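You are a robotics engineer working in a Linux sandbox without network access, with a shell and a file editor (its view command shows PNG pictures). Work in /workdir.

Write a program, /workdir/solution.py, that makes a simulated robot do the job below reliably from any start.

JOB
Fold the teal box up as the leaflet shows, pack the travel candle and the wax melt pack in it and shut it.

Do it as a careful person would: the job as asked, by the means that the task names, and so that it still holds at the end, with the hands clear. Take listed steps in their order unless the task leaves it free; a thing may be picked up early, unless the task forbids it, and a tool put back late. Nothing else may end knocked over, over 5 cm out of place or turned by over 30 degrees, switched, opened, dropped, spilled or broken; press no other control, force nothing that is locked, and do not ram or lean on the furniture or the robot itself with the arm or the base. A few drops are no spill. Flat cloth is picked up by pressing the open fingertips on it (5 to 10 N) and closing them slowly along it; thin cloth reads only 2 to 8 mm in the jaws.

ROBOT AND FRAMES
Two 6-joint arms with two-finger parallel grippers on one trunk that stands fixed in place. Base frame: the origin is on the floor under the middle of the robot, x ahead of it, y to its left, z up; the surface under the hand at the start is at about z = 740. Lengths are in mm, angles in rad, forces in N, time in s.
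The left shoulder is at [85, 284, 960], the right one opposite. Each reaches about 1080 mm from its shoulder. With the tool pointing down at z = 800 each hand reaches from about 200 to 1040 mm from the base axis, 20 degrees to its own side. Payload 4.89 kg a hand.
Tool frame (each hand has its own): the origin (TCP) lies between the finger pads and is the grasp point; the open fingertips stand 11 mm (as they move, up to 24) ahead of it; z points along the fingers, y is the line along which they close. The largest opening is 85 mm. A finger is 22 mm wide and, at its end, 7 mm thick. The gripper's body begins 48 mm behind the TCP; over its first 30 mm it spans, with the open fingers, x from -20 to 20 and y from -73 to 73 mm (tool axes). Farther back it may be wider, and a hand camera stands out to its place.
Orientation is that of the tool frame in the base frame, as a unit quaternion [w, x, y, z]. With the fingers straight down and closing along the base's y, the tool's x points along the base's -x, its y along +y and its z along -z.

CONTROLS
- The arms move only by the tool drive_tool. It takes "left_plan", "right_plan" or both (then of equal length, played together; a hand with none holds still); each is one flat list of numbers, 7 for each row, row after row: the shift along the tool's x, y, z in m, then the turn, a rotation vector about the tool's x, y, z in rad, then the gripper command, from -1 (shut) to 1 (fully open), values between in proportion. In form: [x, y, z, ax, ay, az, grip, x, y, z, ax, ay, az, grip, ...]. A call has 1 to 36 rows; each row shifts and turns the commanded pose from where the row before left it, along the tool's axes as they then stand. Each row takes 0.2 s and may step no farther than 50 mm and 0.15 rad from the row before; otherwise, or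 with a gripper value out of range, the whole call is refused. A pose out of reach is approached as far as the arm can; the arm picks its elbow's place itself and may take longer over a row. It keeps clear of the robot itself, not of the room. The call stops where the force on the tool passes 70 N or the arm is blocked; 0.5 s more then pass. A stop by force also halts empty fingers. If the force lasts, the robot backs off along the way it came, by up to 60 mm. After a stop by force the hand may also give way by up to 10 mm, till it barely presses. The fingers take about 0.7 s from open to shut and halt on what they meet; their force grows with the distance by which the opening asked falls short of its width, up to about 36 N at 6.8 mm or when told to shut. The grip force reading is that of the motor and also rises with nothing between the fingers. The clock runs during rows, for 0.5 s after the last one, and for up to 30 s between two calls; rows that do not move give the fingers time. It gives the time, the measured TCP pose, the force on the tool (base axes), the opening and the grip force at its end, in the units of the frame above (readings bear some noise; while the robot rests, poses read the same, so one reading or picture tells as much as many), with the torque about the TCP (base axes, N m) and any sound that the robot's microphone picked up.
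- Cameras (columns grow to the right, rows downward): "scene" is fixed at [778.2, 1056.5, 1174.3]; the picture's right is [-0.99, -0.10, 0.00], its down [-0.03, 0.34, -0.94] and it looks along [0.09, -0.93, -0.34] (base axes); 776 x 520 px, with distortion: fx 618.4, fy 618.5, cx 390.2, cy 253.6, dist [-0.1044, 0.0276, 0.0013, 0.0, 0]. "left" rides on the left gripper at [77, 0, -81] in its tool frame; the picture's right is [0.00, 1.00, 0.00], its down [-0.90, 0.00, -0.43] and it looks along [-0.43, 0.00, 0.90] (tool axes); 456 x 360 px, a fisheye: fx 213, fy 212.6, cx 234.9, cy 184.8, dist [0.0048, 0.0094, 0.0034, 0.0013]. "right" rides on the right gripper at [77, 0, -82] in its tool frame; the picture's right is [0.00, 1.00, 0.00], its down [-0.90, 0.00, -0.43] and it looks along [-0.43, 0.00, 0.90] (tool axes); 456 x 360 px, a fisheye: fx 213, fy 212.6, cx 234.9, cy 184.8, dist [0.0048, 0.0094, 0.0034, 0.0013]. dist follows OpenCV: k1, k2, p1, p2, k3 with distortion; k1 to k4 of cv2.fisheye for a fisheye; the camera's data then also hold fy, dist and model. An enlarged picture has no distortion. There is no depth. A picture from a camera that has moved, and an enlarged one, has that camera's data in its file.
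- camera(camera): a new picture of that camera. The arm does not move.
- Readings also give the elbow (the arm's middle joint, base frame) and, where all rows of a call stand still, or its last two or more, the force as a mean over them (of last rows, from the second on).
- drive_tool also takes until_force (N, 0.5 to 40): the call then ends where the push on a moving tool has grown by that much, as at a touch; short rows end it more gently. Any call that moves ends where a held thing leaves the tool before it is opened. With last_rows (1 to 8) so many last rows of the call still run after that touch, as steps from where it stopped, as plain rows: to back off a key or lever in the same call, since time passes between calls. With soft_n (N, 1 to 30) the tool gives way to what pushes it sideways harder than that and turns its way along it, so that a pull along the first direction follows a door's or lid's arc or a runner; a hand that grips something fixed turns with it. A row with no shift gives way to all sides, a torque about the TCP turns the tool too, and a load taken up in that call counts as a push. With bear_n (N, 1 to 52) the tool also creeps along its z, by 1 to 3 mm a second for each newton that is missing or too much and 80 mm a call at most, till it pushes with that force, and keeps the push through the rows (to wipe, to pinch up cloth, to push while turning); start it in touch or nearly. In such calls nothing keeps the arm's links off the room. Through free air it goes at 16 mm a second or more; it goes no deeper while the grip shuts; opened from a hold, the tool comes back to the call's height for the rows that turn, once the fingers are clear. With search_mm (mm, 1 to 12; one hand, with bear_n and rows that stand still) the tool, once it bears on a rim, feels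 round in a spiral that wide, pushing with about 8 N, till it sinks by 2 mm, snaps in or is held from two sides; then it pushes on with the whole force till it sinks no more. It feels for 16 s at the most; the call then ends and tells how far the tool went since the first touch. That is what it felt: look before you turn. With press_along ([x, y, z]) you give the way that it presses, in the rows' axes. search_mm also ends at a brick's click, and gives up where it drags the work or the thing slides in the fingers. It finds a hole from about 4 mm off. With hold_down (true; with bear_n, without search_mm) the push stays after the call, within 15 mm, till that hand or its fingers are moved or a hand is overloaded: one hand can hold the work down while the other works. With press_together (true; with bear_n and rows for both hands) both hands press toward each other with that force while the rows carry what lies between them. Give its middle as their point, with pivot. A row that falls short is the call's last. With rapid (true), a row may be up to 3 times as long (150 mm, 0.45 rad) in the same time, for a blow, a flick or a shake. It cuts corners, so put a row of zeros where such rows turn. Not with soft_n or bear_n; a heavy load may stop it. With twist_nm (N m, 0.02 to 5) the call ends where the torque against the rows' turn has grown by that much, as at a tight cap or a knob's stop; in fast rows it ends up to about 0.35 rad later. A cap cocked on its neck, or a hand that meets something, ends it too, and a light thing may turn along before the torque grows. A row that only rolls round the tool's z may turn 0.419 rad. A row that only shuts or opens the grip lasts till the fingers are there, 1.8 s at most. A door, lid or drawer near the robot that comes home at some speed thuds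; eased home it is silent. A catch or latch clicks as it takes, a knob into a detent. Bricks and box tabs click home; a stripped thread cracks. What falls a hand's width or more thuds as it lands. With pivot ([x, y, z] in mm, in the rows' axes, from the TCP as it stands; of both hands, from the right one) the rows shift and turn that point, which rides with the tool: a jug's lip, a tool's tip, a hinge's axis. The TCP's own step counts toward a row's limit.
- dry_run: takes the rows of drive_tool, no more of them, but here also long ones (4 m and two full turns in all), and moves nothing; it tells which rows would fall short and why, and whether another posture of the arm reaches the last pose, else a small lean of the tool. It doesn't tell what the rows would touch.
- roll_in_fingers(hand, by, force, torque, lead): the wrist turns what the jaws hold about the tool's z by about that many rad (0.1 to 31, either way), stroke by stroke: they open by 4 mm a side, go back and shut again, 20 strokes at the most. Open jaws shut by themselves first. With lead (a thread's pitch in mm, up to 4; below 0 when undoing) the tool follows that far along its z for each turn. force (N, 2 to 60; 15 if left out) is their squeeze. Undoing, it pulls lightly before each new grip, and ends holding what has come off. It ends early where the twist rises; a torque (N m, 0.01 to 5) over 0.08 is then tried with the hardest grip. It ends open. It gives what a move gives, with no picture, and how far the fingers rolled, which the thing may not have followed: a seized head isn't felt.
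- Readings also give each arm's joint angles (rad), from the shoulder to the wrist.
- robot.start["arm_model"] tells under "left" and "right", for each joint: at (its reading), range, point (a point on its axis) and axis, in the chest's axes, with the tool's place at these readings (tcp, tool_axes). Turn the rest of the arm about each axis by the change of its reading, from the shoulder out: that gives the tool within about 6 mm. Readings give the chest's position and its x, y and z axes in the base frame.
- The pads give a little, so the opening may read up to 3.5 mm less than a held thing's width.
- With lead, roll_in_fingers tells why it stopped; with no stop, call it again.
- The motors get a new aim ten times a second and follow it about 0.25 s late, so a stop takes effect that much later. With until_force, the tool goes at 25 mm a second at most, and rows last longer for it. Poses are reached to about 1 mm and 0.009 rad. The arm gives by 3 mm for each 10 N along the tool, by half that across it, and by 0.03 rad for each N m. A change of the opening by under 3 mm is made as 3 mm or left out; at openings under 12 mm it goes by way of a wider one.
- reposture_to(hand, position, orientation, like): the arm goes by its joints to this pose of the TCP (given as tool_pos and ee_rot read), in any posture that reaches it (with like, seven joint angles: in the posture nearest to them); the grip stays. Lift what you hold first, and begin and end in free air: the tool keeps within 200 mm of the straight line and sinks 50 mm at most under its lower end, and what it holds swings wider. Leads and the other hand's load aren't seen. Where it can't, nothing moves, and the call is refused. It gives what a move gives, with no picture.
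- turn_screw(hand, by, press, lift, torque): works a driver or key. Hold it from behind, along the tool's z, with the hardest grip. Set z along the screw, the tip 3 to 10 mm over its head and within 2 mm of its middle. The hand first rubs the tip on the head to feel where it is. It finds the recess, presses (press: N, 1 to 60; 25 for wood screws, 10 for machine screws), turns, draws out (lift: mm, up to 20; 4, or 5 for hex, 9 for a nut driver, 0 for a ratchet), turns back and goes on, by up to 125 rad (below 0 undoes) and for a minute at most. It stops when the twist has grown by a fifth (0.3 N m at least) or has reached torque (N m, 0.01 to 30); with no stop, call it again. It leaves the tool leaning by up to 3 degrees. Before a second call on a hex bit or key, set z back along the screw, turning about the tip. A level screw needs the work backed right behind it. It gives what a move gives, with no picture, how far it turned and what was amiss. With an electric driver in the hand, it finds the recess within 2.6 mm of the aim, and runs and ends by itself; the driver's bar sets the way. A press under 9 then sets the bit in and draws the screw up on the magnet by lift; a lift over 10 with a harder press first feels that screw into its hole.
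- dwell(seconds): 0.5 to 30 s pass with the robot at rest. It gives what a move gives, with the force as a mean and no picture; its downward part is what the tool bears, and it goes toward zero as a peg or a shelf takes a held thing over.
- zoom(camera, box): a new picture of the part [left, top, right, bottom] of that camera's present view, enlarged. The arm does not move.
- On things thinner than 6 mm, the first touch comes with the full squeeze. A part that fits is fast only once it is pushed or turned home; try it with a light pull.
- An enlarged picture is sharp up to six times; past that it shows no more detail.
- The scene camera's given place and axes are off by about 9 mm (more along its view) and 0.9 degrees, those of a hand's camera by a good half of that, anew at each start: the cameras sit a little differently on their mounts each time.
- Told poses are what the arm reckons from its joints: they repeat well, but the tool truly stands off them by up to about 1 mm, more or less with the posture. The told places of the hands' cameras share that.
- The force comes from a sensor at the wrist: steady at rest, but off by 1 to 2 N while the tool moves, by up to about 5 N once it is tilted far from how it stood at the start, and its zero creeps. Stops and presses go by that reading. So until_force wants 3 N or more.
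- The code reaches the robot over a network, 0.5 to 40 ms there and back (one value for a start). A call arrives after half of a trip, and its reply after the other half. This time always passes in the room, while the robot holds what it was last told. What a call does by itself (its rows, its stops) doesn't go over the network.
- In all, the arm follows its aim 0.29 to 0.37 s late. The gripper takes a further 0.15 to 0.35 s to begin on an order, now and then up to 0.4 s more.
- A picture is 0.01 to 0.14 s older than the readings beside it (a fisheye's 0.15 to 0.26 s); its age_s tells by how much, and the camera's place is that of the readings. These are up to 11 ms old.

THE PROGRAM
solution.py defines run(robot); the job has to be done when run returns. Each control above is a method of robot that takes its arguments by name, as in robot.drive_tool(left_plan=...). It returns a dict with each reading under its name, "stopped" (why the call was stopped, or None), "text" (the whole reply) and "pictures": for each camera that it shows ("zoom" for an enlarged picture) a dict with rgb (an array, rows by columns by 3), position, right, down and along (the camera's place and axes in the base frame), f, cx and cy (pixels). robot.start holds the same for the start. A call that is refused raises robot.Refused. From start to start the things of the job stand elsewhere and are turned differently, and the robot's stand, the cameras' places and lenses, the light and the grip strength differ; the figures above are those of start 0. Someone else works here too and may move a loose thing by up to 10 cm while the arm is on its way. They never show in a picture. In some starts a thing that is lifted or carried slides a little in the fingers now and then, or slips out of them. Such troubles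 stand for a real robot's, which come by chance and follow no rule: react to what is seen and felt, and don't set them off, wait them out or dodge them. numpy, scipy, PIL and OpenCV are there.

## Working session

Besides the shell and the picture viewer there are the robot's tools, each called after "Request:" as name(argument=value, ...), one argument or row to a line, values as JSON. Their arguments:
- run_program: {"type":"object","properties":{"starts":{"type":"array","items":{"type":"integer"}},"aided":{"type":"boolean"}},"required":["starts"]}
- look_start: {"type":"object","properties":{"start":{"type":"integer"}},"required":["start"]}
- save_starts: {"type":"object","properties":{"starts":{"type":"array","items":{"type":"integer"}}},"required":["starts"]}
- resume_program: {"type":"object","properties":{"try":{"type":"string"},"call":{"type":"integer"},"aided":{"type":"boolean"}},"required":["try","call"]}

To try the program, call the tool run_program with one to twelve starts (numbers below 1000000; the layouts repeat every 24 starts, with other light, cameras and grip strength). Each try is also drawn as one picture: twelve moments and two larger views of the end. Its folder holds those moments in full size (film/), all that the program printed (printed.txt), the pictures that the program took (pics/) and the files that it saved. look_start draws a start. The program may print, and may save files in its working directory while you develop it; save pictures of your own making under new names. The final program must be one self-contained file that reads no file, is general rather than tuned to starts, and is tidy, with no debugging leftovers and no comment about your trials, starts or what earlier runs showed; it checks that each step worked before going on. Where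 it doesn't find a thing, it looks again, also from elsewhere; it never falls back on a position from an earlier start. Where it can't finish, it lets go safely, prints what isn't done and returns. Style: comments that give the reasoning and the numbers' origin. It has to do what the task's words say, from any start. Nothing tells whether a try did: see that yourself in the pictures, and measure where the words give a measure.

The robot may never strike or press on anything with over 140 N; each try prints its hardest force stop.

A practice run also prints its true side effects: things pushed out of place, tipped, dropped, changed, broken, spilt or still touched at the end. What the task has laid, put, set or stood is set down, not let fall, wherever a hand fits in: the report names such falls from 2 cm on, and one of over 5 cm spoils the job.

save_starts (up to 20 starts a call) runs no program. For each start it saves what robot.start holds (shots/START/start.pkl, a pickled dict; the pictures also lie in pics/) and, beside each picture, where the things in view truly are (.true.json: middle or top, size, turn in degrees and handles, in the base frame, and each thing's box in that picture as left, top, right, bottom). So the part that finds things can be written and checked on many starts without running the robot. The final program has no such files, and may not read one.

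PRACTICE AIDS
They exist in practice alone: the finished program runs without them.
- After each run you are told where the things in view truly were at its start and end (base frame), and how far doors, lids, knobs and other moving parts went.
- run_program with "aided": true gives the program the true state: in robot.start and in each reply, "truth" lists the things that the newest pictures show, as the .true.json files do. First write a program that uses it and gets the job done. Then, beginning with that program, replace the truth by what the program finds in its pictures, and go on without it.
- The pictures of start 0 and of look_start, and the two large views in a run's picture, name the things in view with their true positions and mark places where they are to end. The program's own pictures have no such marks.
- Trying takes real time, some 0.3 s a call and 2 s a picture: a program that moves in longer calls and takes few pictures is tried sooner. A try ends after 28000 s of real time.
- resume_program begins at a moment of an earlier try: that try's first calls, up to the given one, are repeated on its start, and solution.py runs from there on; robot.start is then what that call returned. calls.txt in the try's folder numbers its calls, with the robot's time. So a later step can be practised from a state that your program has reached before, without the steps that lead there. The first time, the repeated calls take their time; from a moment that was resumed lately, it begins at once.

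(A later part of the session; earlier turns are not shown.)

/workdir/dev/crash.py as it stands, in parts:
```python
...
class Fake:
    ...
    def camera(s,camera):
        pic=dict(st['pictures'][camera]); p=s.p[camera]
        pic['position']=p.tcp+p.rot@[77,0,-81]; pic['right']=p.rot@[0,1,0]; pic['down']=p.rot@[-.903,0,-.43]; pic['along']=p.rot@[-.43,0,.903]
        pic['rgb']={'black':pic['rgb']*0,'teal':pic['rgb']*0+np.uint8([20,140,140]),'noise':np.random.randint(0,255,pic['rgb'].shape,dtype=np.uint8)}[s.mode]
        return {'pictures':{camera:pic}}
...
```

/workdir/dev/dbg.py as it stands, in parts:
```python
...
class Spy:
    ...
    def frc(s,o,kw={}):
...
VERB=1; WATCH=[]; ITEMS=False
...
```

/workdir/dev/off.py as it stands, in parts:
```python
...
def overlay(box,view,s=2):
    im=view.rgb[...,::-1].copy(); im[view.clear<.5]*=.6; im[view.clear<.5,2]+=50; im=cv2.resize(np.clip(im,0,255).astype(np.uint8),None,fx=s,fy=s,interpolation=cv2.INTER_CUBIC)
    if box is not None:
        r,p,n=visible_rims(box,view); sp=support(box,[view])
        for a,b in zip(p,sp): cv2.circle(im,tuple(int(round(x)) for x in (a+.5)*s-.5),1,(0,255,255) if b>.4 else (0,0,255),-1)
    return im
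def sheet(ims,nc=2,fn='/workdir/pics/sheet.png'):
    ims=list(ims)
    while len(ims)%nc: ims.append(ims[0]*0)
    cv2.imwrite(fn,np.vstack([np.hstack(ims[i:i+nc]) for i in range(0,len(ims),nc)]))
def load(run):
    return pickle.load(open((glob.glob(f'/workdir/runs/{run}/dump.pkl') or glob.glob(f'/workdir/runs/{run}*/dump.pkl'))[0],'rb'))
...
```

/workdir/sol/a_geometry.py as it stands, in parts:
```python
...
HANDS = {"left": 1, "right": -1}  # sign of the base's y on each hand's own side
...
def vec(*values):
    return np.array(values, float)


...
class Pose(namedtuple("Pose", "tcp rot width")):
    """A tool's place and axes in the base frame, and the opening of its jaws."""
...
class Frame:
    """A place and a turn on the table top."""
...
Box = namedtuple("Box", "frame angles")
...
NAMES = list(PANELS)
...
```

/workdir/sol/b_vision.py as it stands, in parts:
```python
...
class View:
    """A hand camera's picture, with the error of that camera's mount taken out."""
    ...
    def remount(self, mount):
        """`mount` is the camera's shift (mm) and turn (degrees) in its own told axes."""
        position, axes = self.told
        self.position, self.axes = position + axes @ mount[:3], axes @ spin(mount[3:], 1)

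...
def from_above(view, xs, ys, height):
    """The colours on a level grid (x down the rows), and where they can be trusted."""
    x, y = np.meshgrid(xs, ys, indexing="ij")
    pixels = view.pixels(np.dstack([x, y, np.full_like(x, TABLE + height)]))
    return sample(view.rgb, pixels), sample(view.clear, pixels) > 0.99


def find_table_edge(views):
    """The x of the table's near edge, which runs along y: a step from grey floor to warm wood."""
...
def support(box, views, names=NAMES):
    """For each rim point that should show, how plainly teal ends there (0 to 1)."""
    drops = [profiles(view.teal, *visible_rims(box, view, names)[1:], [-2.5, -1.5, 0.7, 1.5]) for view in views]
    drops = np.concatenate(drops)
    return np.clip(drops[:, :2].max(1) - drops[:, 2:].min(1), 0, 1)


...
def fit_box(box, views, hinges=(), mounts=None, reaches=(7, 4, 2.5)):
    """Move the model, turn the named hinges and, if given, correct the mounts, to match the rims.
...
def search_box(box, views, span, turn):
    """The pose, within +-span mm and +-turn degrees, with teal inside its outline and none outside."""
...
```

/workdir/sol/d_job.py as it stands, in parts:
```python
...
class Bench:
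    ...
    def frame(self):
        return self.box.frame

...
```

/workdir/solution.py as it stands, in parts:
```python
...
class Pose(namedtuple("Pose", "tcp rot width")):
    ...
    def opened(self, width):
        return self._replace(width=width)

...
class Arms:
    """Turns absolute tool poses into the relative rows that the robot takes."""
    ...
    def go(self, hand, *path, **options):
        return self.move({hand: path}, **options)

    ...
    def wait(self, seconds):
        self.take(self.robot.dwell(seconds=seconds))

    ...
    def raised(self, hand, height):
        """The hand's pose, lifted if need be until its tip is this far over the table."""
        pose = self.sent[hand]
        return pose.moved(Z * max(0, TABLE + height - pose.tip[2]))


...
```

View /workdir/runs/054_start109/film.png

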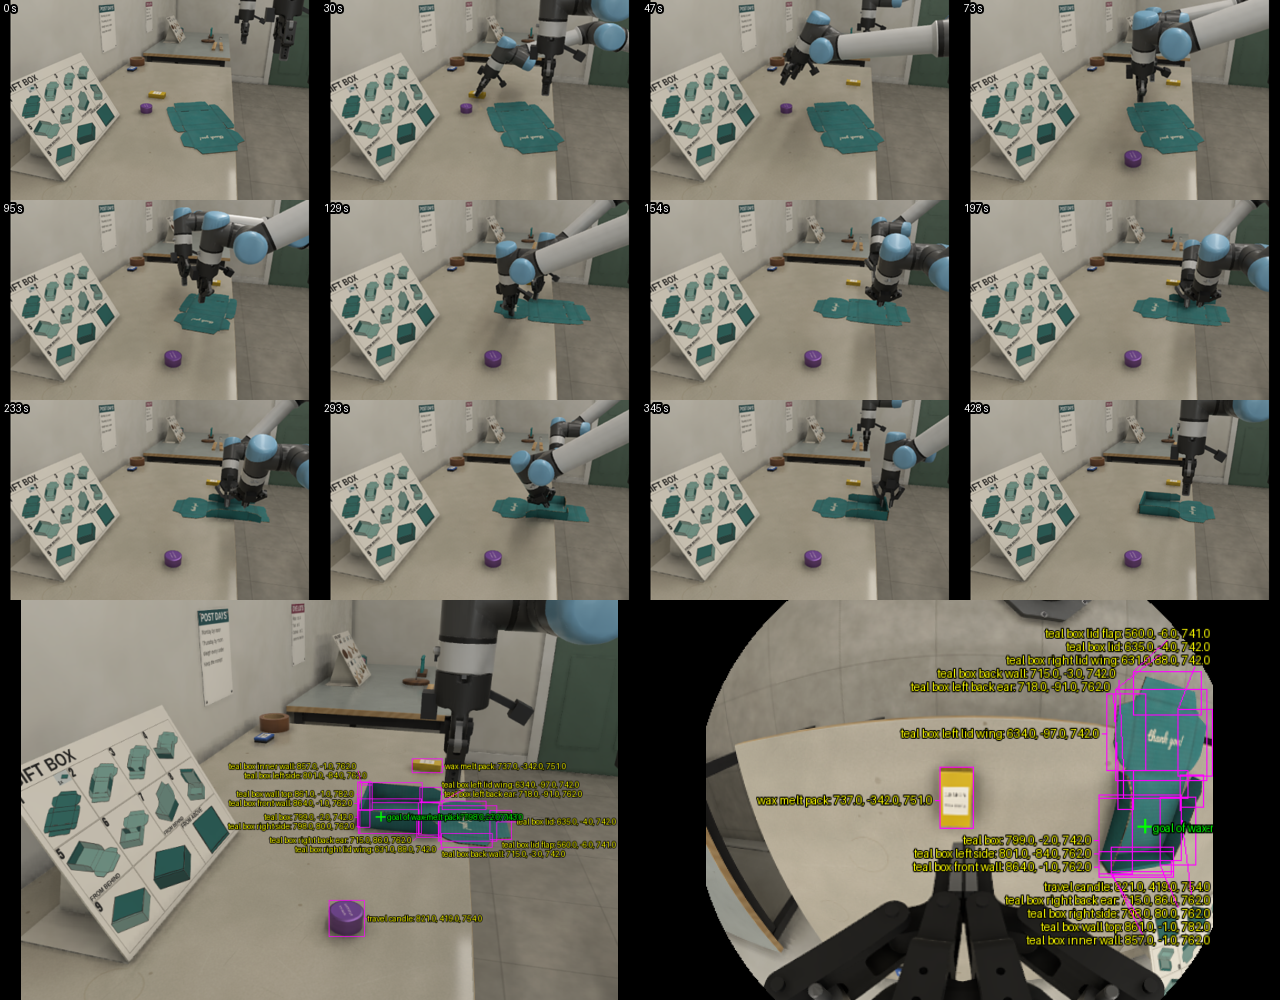

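View /workdir/runs/054_start100/film.png

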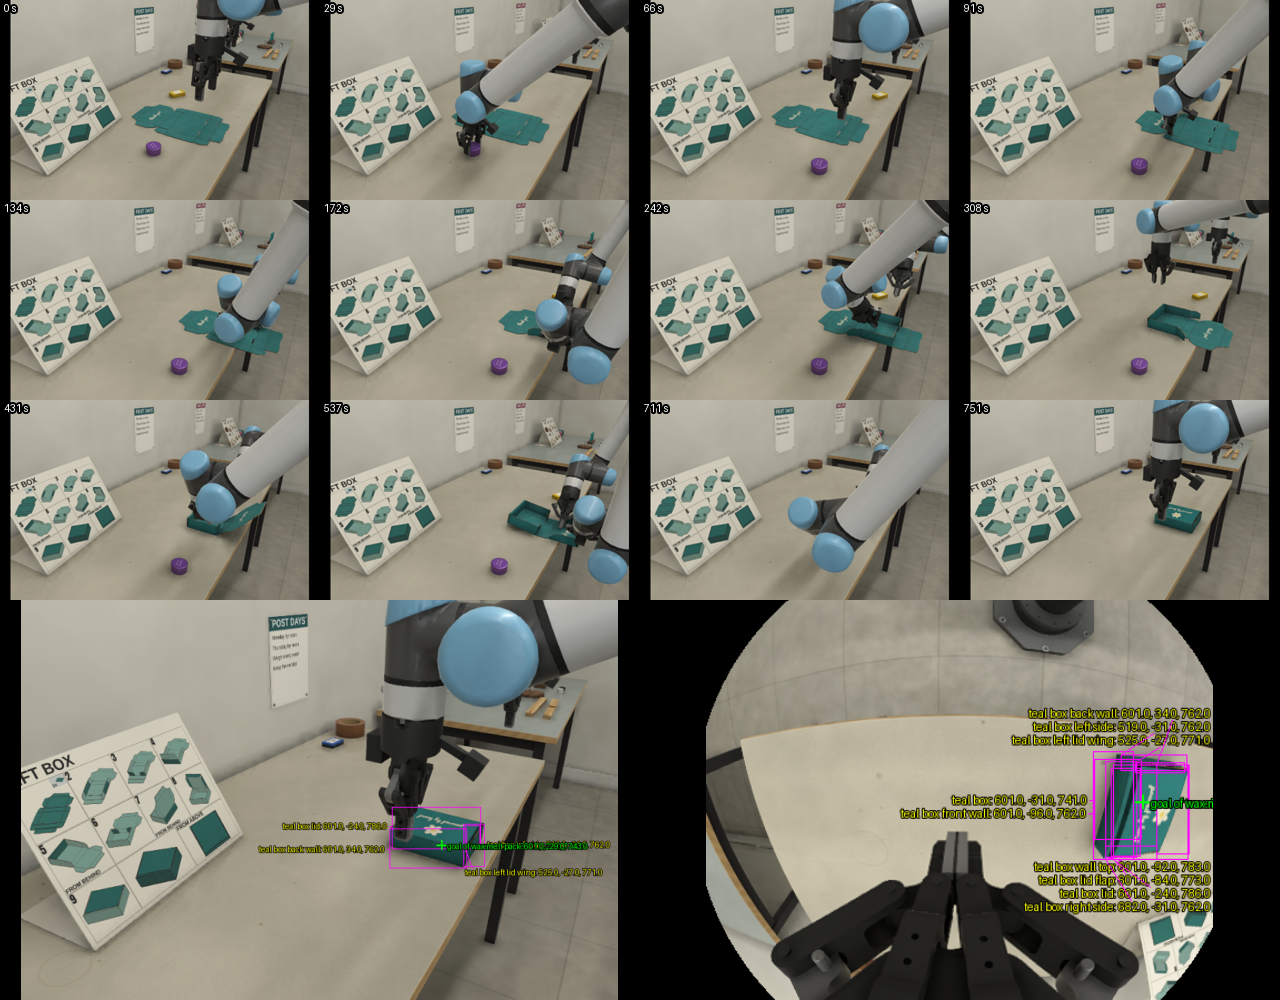

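```bash
cd /workdir; ls runs/054_start109; tail -32 runs/054_start109/calls.txt | cut -c1-200; cat dev/kin.py
```

```text
calls.txt
film
film.png
pics
printed.txt
solution.py
225 381.4 s camera
226 381.8 s dry_run
227 385.9 s drive_tool
228 386.0 s camera
229 386.0 s camera
230 390.0 s drive_tool
231 390.0 s dry_run
232 393.8 s drive_tool
233 393.9 s camera
234 393.9 s camera
235 398.4 s drive_tool
236 398.5 s camera
237 398.5 s camera
238 399.0 s dry_run
239 403.4 s drive_tool
240 403.4 s camera
241 403.4 s camera
242 407.4 s drive_tool
243 407.4 s dry_run
244 411.2 s drive_tool
245 411.3 s camera
246 411.3 s camera
247 415.9 s drive_tool
248 415.9 s camera
249 416.0 s camera
250 416.4 s dry_run
251 420.5 s drive_tool
252 420.5 s camera
253 420.6 s camera
254 424.3 s drive_tool
255 424.3 s dry_run
256 428.1 s drive_tool
import sys; sys.path.insert(0,'/workdir/dev')
from lib import *
class Arm:
    def __init__(s,m,chest=V(0,0,960)):
        k=[0,1,3,4,5,6]
        s.at=np.array(m['at'])[k]; s.rng=np.array(m['range'])[k]; s.pt=np.array(m['point'])[k]+chest
        s.ax=np.array([unit(m['axis'][i]) for i in k]); s.tcp=V(*m['tcp'])+chest
        s.R0=Rot.from_matrix(np.array(m['tool_axes']).T).as_matrix()
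    def fk(s,q):
        R=np.eye(3);t=np.zeros(3);P=[];A=[]
        for i in range(6):
            P.append(R@s.pt[i]+t);A.append(R@s.ax[i])
            Ri=rv2R(s.ax[i]*(q[i]-s.at[i])); t=R@(s.pt[i]-Ri@s.pt[i])+t; R=R@Ri
        return R@s.tcp+t,R@s.R0,np.array(P),np.array(A)
    def ik(s,p,R,q=None,it=60):
        q=(s.at if q is None else q).copy()
        for _ in range(it):
            p0,R0,P,A=s.fk(q); e=np.r_[(p-p0)/300,R2rv(R@R0.T)]
            if np.abs(e).max()<5e-4: return q,True
            J=np.vstack([np.cross(A,p0-P).T/300,A.T])
            d=J.T@np.linalg.solve(J@J.T+1e-4*np.eye(6),e); d*=min(1,0.3/np.abs(d).max())
            q=np.clip(q+d,s.rng[:,0],s.rng[:,1])
        return q,False
    def balls(s,q,w=0):
        p,R,P,A=s.fk(q); out=[]
        def cap(a,b,r):
            n=max(2,int(np.linalg.norm(b-a)/(r*.5))+1)
            for t in np.linspace(0,1,n): out.append(np.r_[a+(b-a)*t,r])
        cap(P[2],P[3],45); cap(P[3]+unit(P[3]-P[4])*15,P[4]-unit(P[3]-P[4])*-0,45)
        wc=p-R[:,2]*242; cap(P[4]+unit(P[4]-wc)*20,wc,45); cap(wc-R[:,2]*15,p-R[:,2]*105,43)
        T=lambda *v:p+R@V(*v); tip=reach(w)
        for sg in(1,-1):
            cap(T(0,sg*(w/2+3),tip-8),T(0,sg*(w/2+3),tip-37),9)
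            cap(T(0,sg*(w/2+17),tip-50),T(0,sg*48,-72),16)
        cap(T(0,0,-75),T(0,0,-100),32); cap(T(84,0,-94),T(40,0,-120),20); cap(T(-52,0,-95),T(-52,0,-125),22)
        return np.array(out)
def gap(a,b): return (np.linalg.norm(a[:,None,:3]-b[None,:,:3],axis=2)-a[:,None,3]-b[None,:,3]).min()
_d=pickle.load(open('/workdir/shots/0/start.pkl','rb'))
ARM={h:Arm(_d['arm_model'][h]) for h in('left','right')}
def check(L,Rr,q=None):
    o={};b={}
    for h,t in(('left',L),('right',Rr)):
        qq,ok=ARM[h].ik(t[0],t[1],None if q is None else q[h]); o[h]=qq; b[h]=ARM[h].balls(qq,t[2]); o[h+'ok']=ok
    o['gap']=gap(b['left'],b['right']); o['low']=min((b[h][:,2]-b[h][:,3]).min() for h in b)-740
    return o
```

```bash
cd /workdir; grep "survey" runs/050_start61/printed.txt runs/04*_start13/printed.txt | cut -c1-120; ls runs/054_start109/pics | head -20; cat runs/054_start109/pics/$(ls runs/054_start109/pics | grep json | sed -n 5p); head -14 runs/054_start109/calls.txt
```

```text
runs/050_start61/printed.txt:c10 t14 survey edge 627.0 (148,95,22) err(-1.4,0.9,0.4)
runs/043_start13/printed.txt:c10 t14 survey edge 628.0 (148,96,22) err(-0.6,1.3,0.2)
runs/044_start13/printed.txt:c10 t14 survey edge 628.0 (148,96,22) err(-0.5,1.2,0.2)
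000_left.json
000_left.png
000_right.json
000_right.png
000_scene.json
000_scene.png
003_left.json
003_left.png
004_right.json
004_right.png
007_left.json
007_left.png
008_right.json
008_right.png
010_left.json
010_left.png
011_right.json
011_right.png
026_right.json
026_right.png
{"position": [713.8, -322.0, 1096.4], "right": [-0.9405, 0.3399, 0.0007], "down": [0.3073, 0.8493, 0.4291], "along": [0.1453, 0.4038, -0.9032], "f": 213.0, "cx": 234.9, "cy": 184.8, "fy": 212.6, "dist": [0.0048, 0.0094, 0.0034, 0.0013], "model": "fisheye", "age_s": 0.211}1 1.6 s drive_tool
2 4.8 s drive_tool
3 4.8 s camera
4 4.8 s camera
5 10.3 s drive_tool
6 10.4 s camera
7 10.4 s camera
8 14.1 s drive_tool
9 14.2 s camera
10 14.2 s camera
11 17.6 s dry_run
12 19.7 s drive_tool
13 19.7 s dry_run
14 19.8 s dry_run
```

```bash
cd /workdir; cat > dev/final.py <<'EOF'
"""views rebuilt from the pics/ of any run (tool poses inferred from the cameras' places)"""
exec(open('/workdir/dev/off.py').read())
import os
CAM=np.array([[0,1,0],[-.903,0,-.43],[-.43,0,.903]]).T
def rawpics(run):
    out=[]
    for f in sorted(glob.glob(f'/workdir/runs/{run}/pics/*.json')):
        n,h=os.path.basename(f)[:-5].split('_')[:2]
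        if h in HANDS and int(n): out.append((int(n),h,f))
    return out
def pose_of(f,w=0.):
    d=json.load(open(f)); R=np.array([d[k] for k in('right','down','along')]).T@CAM.T
    return Pose(vec(*d['position'])-R@vec(77,0,-81),R,w)
def pairviews(run,first=0,n=6):
    P=rawpics(run)[first:first+n]; V=[]
    for i in range(0,n,2):
        poses={h:pose_of(f) for _,h,f in P[i:i+2]}
        for _,h,f in P[i:i+2]:
            d=json.load(open(f)); d['rgb']=cv2.imread(f[:-4]+'png')[...,::-1]; V.append(View(d,h,poses,np.zeros(6)))
    return V
def survey(run):
    V=pairviews(run); mounts={h:np.zeros(6) for h in HANDS}
    box=search_box(Box(Frame(760,-50,0),dict.fromkeys(NAMES,0.)),V[-3:],300,180); box=fit_box(box,V,mounts=mounts,reaches=(14,8,4,2.5))
    return V,box,mounts
EOF
cat > /tmp/e.py <<'EOF'
exec(open('/workdir/dev/final.py').read())
V,box,m=survey('054_start109'); print(box.frame.origin,box.frame.yaw,m,find_table_edge(V))
xs=np.arange(520.,760); ims=[]
for v in V:
    rgb,clear=from_above(v,xs,np.arange(-500.,500,1.6),0); rgb[~clear]*=.3; im=rgb[...,::-1].clip(0,255).astype(np.uint8).copy()
    for x in(628,648): im[x-520,::12]=(0,0,255)
    ims.append(im)
sheet(ims,2)
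xs=np.arange(400.,720.)
for view in V:
    rgb, clear = from_above(view, xs, np.arange(-500.0, 500.0, 4), 0)
    plain = clear & (rgb.min(-1) > 70) & (rgb[..., 0] > 0.85 * rgb[..., 1])
    shade = np.log(rgb + 5)
    steps = np.ma.array(shade[10:] - shade[:-10], mask=np.dstack([~(plain[10:] & plain[:-10])] * 3))
    step = np.ma.median(steps, axis=1).filled(0)
    score = abs(step.mean(1)) + 3 * (step[:, 0] - step[:, 2])
    s=cv2.GaussianBlur(score[:, None], (0, 0), 2)[:, 0]
    print(np.round(s[205:260:3]*100).astype(int))
print(xs[210:265:3])
EOF
python3 /tmp/e.py
```

```text
[774.86380512  95.70490665 740.        ] 22.215451744218857 {'left': array([-1.5030285 , -0.89296823, -3.73169335, -0.32477189,  0.24547328,
       -0.11975502]), 'right': array([-0.54543524, -3.82250774,  2.47423013, -0.35691115,  0.50146435,
        0.11494212])} 626.0
[ 5  1  0  5 15 26 28 20  8  1  1  2  1 -1 -2 -1  5 14 21]
[ 5  3  1  3  9 21 31 30 19  6  1  2  2  2  0  0  5 14 21]
[ 2  2  3  5 12 22 26 21  9  2  1  0  0  0  0  0  0  0 -1]
[ 1  1  3  5 11 22 28 23 12  3  0  0  0  0  0  0  0 -1 -1]
[ 11  15  33  65  77  48   0 -31 -27 -11  -2   0   0   0   0   0   0   0
   1]
[ 12  15  28  56  78  61  16 -24 -29 -14  -2   0   1   1   1   0   0   0
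   0]
[610. 613. 616. 619. 622. 625. 628. 631. 634. 637. 640. 643. 646. 649.
 652. 655. 658. 661. 664.]
```

View /workdir/pics/sheet.png

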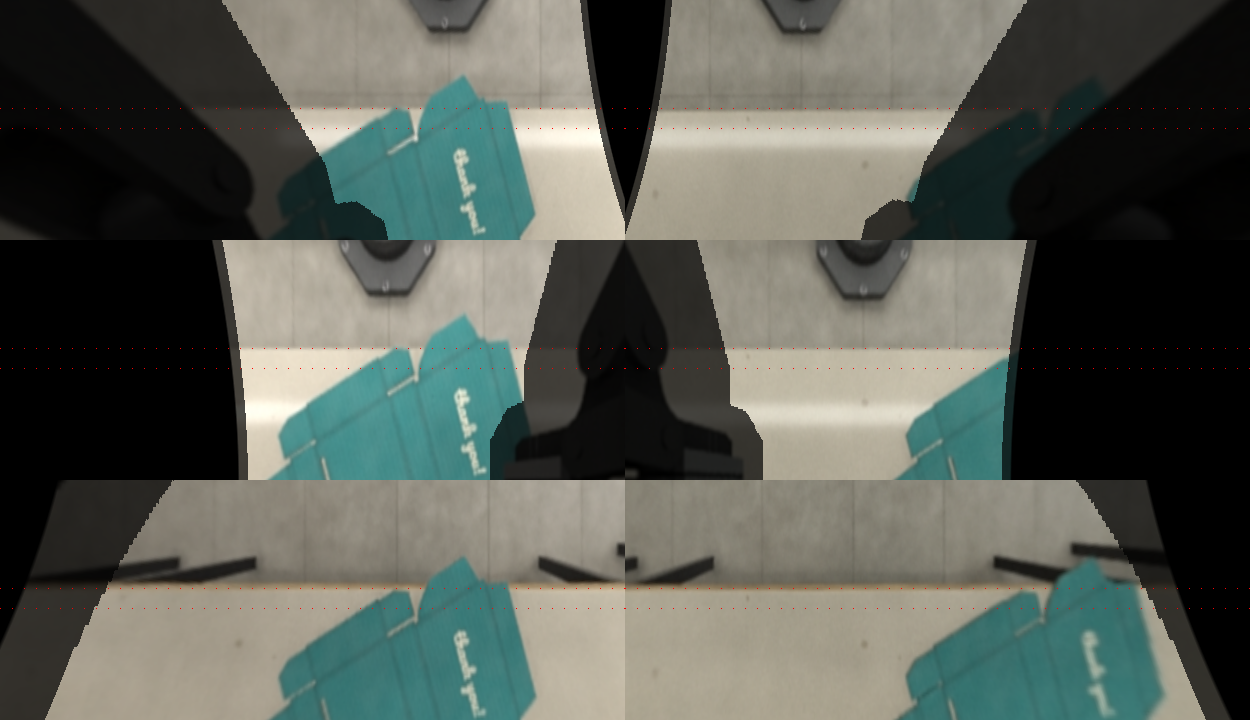

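```bash
cd /workdir; sed -n 196,232p runs/054_start109/calls.txt | tr '\n' ';'; cat > /tmp/e.py <<'EOF'
exec(open('/workdir/dev/final.py').read())
run='054_start109'
V,box,m=survey(run); P=rawpics(run); print([(n,h[0]) for n,h,f in P[-24:]])
A=dict.fromkeys(NAMES,0.); A.update({k:90. for k in NAMES if 'side' in k or 'front' in k or k in('wall top','inner wall')}); A.update({'left back ear':-16.,'right back ear':-17.})
ims=[]
for i in range(len(P)-22,len(P)-8):
    if P[i][1]=='left' and P[i+1][0]==P[i][0]+1:
        W=pairviews(run,i,2)
        for v in W: v.remount(m[v.hand])
        b=fit_box(search_box(Box(Frame(777,0,90),A),W,120,40),W)
        print(P[i][0],np.round(b.frame.origin[:2]),round(b.frame.yaw),round((support(b,W)>.4).mean(),2)); ims.append(overlay(b,W[0],1))
sheet(ims[-6:],3)
EOF
python3 /tmp/e.py
```

```text
196 328.0 s drive_tool;197 329.4 s drive_tool;198 333.2 s drive_tool;199 333.2 s camera;200 333.3 s camera;201 333.6 s dry_run;202 337.7 s drive_tool;203 337.7 s camera;204 337.8 s camera;205 342.9 s drive_tool;206 345.2 s drive_tool;207 347.5 s drive_tool;208 355.4 s drive_tool;209 357.7 s drive_tool;210 359.4 s drive_tool;211 359.4 s dry_run;212 363.4 s drive_tool;213 363.4 s camera;214 363.4 s camera;215 367.9 s drive_tool;216 367.9 s camera;217 367.9 s camera;218 371.2 s drive_tool;219 373.1 s drive_tool;220 375.1 s drive_tool;221 377.6 s dwell;222 378.7 s drive_tool;223 381.4 s drive_tool;224 381.4 s camera;225 381.4 s camera;226 381.8 s dry_run;227 385.9 s drive_tool;228 386.0 s camera;229 386.0 s camera;230 390.0 s drive_tool;231 390.0 s dry_run;232 393.8 s drive_tool;[(233, 'l'), (234, 'r'), (237, 'l'), (238, 'r'), (248, 'l'), (250, 'r'), (252, 'l'), (253, 'r'), (260, 'l'), (261, 'r'), (265, 'l'), (266, 'r'), (270, 'l'), (271, 'r'), (273, 'l'),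 (274, 'r'), (277, 'l'), (278, 'r'), (283, 'l'), (284, 'r'), (286, 'l'), (287, 'r'), (290, 'l'), (291, 'r')]
237 [792.  -2.] 90 0.3
252 [774.  -1.] 90 0.88
260 [797.  -2.] 91 0.92
265 [798.  -2.] 91 0.94
270 [798.  -2.] 91 0.95
273 [797.  -2.] 91 0.93
```

View /workdir/pics/sheet.png

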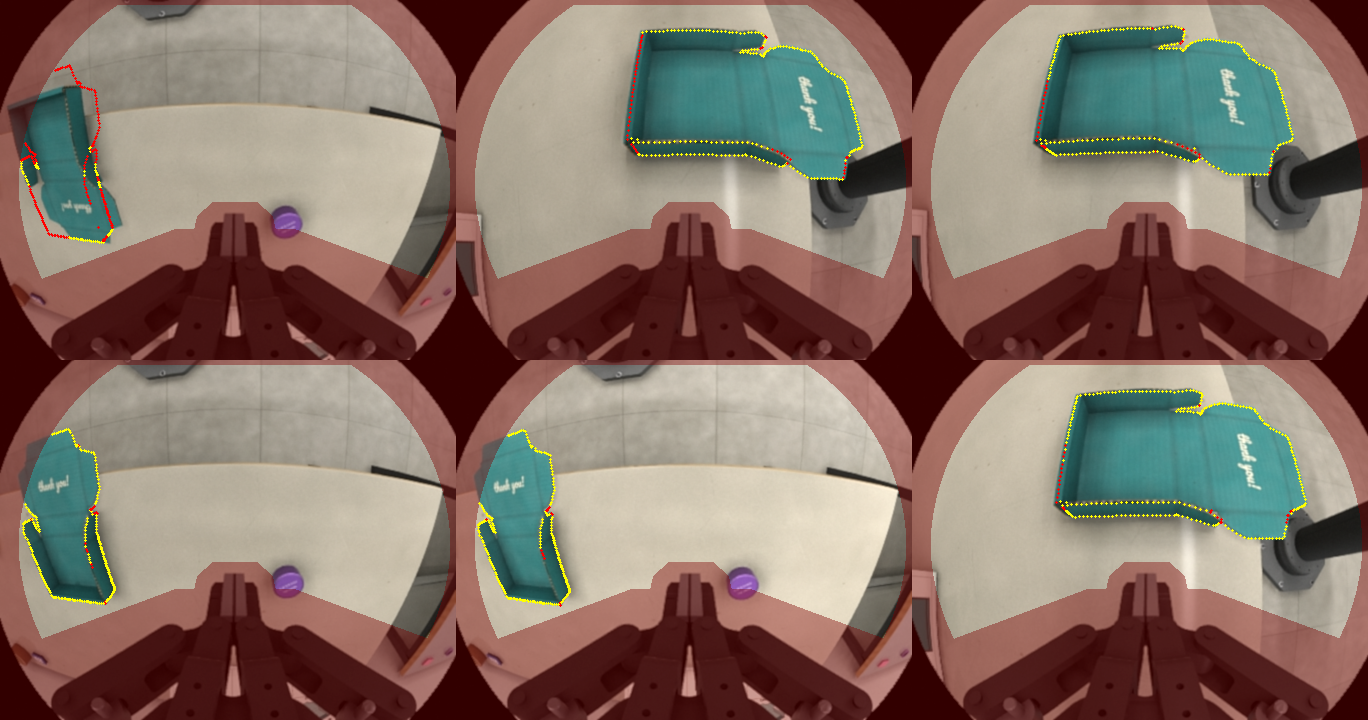

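```bash
cd /workdir; sed -n 222,231p runs/053_start49/calls.txt | tr '\n' ';'; cat sol/[a-d]_*.py dev/dbg.py > solution.py; cat >> solution.py <<'EOF'
def run(robot):
    spy=Spy(robot,221); globals().update(VERB=3,WATCH=['front wall','wall top','inner wall'])
    print(robot.start['text'][:900])
    arms=Arms(spy); spy.frc(robot.start)
    spy.camera(camera='left'); spy.camera(camera='right'); spy.camera(camera='scene'); spy.frc(robot.start)
    arms.sent={h:p.opened(0) for h,p in arms.sent.items()}
    arms.go('right',arms.raised('right',100))
    spy.camera(camera='left'); arms.wait(1)
EOF
```

```text
222 354.4 s camera;223 358.6 s drive_tool;224 358.6 s camera;225 358.7 s camera;226 362.0 s drive_tool;227 363.9 s drive_tool;228 365.7 s drive_tool;229 368.2 s dwell;230 369.3 s drive_tool;231 371.9 s drive_tool;
```

Request:
resume_program(
  try="054_start109",
  call=221,
  aided=true,
)

```text
start 109: the program ran to its end; ended at 381 s after 6 calls; force stops 0; side effects: none; picture: runs/055_start109/film.png
truly, at the start (base frame, mm): teal box middle [777.0, 95.0, 741.0], turned 22.0 degrees; travel candle middle [1005.0, 93.0, 754.0], turned 119.0 degrees; teal box inside top [776.0, 96.0, 743.0], turned 22.0 degrees; wax melt pack middle [1002.0, -79.0, 751.0], turned 88.0 degrees; teal box left lid wing middle [628.0, 215.0, 741.0], turned to 0.0 degrees (shut 90.0, open 0.0); teal box lid flap middle [686.0, 316.0, 741.0], turned to 0.0 degrees (shut 90.0, open 0.0); teal box lid middle [714.0, 247.0, 741.0], turned to -0.0 degrees (shut 90.0, open 0.0); teal box left back ear middle [650.0, 134.0, 741.0], turned to 0.0 degrees (shut 90.0, open 0.0); teal box left front ear middle [715.0, -24.0, 741.0], turned to -0.0 degrees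 (shut 90.0, open 0.0); teal box back wall middle [744.0, 173.0, 741.0], turned to -0.0 degrees (shut 90.0, open 0.0); teal box right lid wing middle [799.0, 284.0, 741.0], turned to 0.0 degrees (shut 90.0, open 0.0); teal box inner wall middle [826.0, -27.0, 741.0], turned to 0.0 degrees (shut 90.0, open 0.0); teal box left side middle [682.0, 56.0, 741.0], turned to 0.0 degrees (shut 90.0, open 0.0); teal box wall top middle [818.0, -6.0, 741.0], turned to -0.0 degrees (shut 90.0, open 0.0); teal box front wall middle [809.0, 16.0, 741.0], turned to -0.0 degrees (shut 90.0, open 0.0); teal box right back ear middle [839.0, 211.0, 741.0], turned to 0.0 degrees (shut 90.0, open 0.0)
truly, at the end (base frame, mm): teal box middle [799.0, -2.0, 742.0], turned 91.0 degrees; travel candle middle [821.0, 419.0, 754.0], turned 119.0 degrees; teal box inside top [798.0, -2.0, 743.0], turned 91.0 degrees; wax melt pack middle [737.0, -342.0, 751.0], turned 88.0 degrees; teal box wall top middle [861.0, -1.0, 782.0], turned to 90.9 degrees (shut 90.0, open 0.0); teal box inner wall middle [857.0, -1.0, 762.0], turned to 88.1 degrees (shut 90.0, open 0.0); teal box front wall middle [864.0, -1.0, 762.0], turned to 89.3 degrees (shut 90.0, open 0.0); teal box left side middle [801.0, -84.0, 762.0], turned to 89.1 degrees (shut 90.0, open 0.0); teal box right side middle [798.0, 80.0, 762.0], turned to 89.1 degrees (shut 90.0, open 0.0); teal box right back ear middle [715.0, 86.0, 762.0], turned to -17.7 degrees (shut 90.0, open 0.0); teal box back wall middle [715.0, -3.0, 742.0], turned to -0.2 degrees (shut 90.0, open 0.0); teal box left back ear middle [718.0, -91.0, 762.0], turned to -15.8 degrees (shut 90.0, open 0.0); teal box right lid wing middle [631.0, 88.0, 742.0],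 turned to 0.2 degrees (shut 90.0, open 0.0); teal box lid middle [635.0, -4.0, 742.0], turned to -0.0 degrees (shut 90.0, open 0.0); teal box left lid wing middle [634.0, -97.0, 742.0], turned to 0.0 degrees (shut 90.0, open 0.0); teal box lid flap middle [560.0, -6.0, 741.0], turned to -0.0 degrees (shut 90.0, open 0.0)
truly, parts that move: teal box left lid wing turns from 90 (shut) to 0 (open) degrees: 0 at the start, 0 to 0 on the way, 0 at the end; teal box lid flap turns from 90 (shut) to 0 (open) degrees: 0 at the start, 0 to 0 on the way, -0 at the end; teal box lid turns from 90 (shut) to 0 (open) degrees: -0 at the start, -0 to 0.1 on the way, -0 at the end; teal box left back ear turns from 90 (shut) to 0 (open) degrees: 0 at the start, -35.3 to 0 on the way, -15.8 at the end; teal box left front ear turns from 90 (shut) to 0 (open) degrees: -0 at the start, -35.4 to 155.4 on the way, 89.5 at the end; teal box back wall turns from 90 (shut) to 0 (open) degrees: -0 at the start, -0.2 to -0 on the way, -0.2 at the end; teal box right lid wing turns from 90 (shut) to 0 (open) degrees: 0 at the start, 0 to 0.2 on the way, 0.2 at the end; teal box inner wall turns from 90 (shut) to 0 (open) degrees: 0 at the start, 0 to 108.6 on the way, 88.1 at the end
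time: 377.6
left_tool_pos: [777.2, 172.6, 860.5]
left_ee_rot: [-0.217, -0.67, 0.677, -0.212]
left_ft_force: [-1.4, -0.1, -1.1]
left_mean force: [-1.38, -0.06, -1.63]
left_ft_torque: [-0.1, -0.15, 0.11]
left_grip_width: 0.0
left_finger_force: 33.3
left_joint angles: [-0.037, 0.737, 0.0, 1.407, 2.108, 0.955, 1.513]
left_elbow: [345.8, 424.1, 1275.0]
right_tool_pos: [832.8, -4.4, 779.1]
right_ee_rot: [-0.061, 0.707, 0.702, 0.06]
right_ft_force: [-0.5, 0.7, 0.3]
right_mean force: [-1.48, 0.22, 10.72]
right_still pressing with: 24
right_ft_torque: [-0.1, -0.05, 0.01]
right_grip_width: 0.0
right_finger_force: 35.7
right_joint angles: [0.295, 1.11, 0.0, 0.815, 1.976, 1.407, 1.876]
right_elbow: [422.0, -303.2, 1149.2]
chest position: [-0.1, 0.2, 960.0]
chest axes: [[1.0, 0.0, 0.0], [0.0, 1.0, 0.0], [0.0, 0.0, 1.0]]
   c221 t378 L(161,19,101)w0 F(-0,1,-1) R(1,-34,15)w0 F(1,0,0) box(799,-2,91) FW89 WT91 IW88
   c224 t378 L(161,19,101)w0 F(-0,1,-1) R(1,-34,15)w0 F(1,0,0) box(799,-2,91) FW89 WT91 IW88
   c225 t379 L(161,19,101)w0 F(-0,1,-1) R(1,-34,99)w0 F(-0,1,-0) box(799,-2,91) FW89 WT91 IW88
   c227 t380 L(161,19,101)w0 F(0,1,-1) R(1,-34,99)w0 F(-0,0,-0) box(799,-2,91) FW89 WT91 IW88
```

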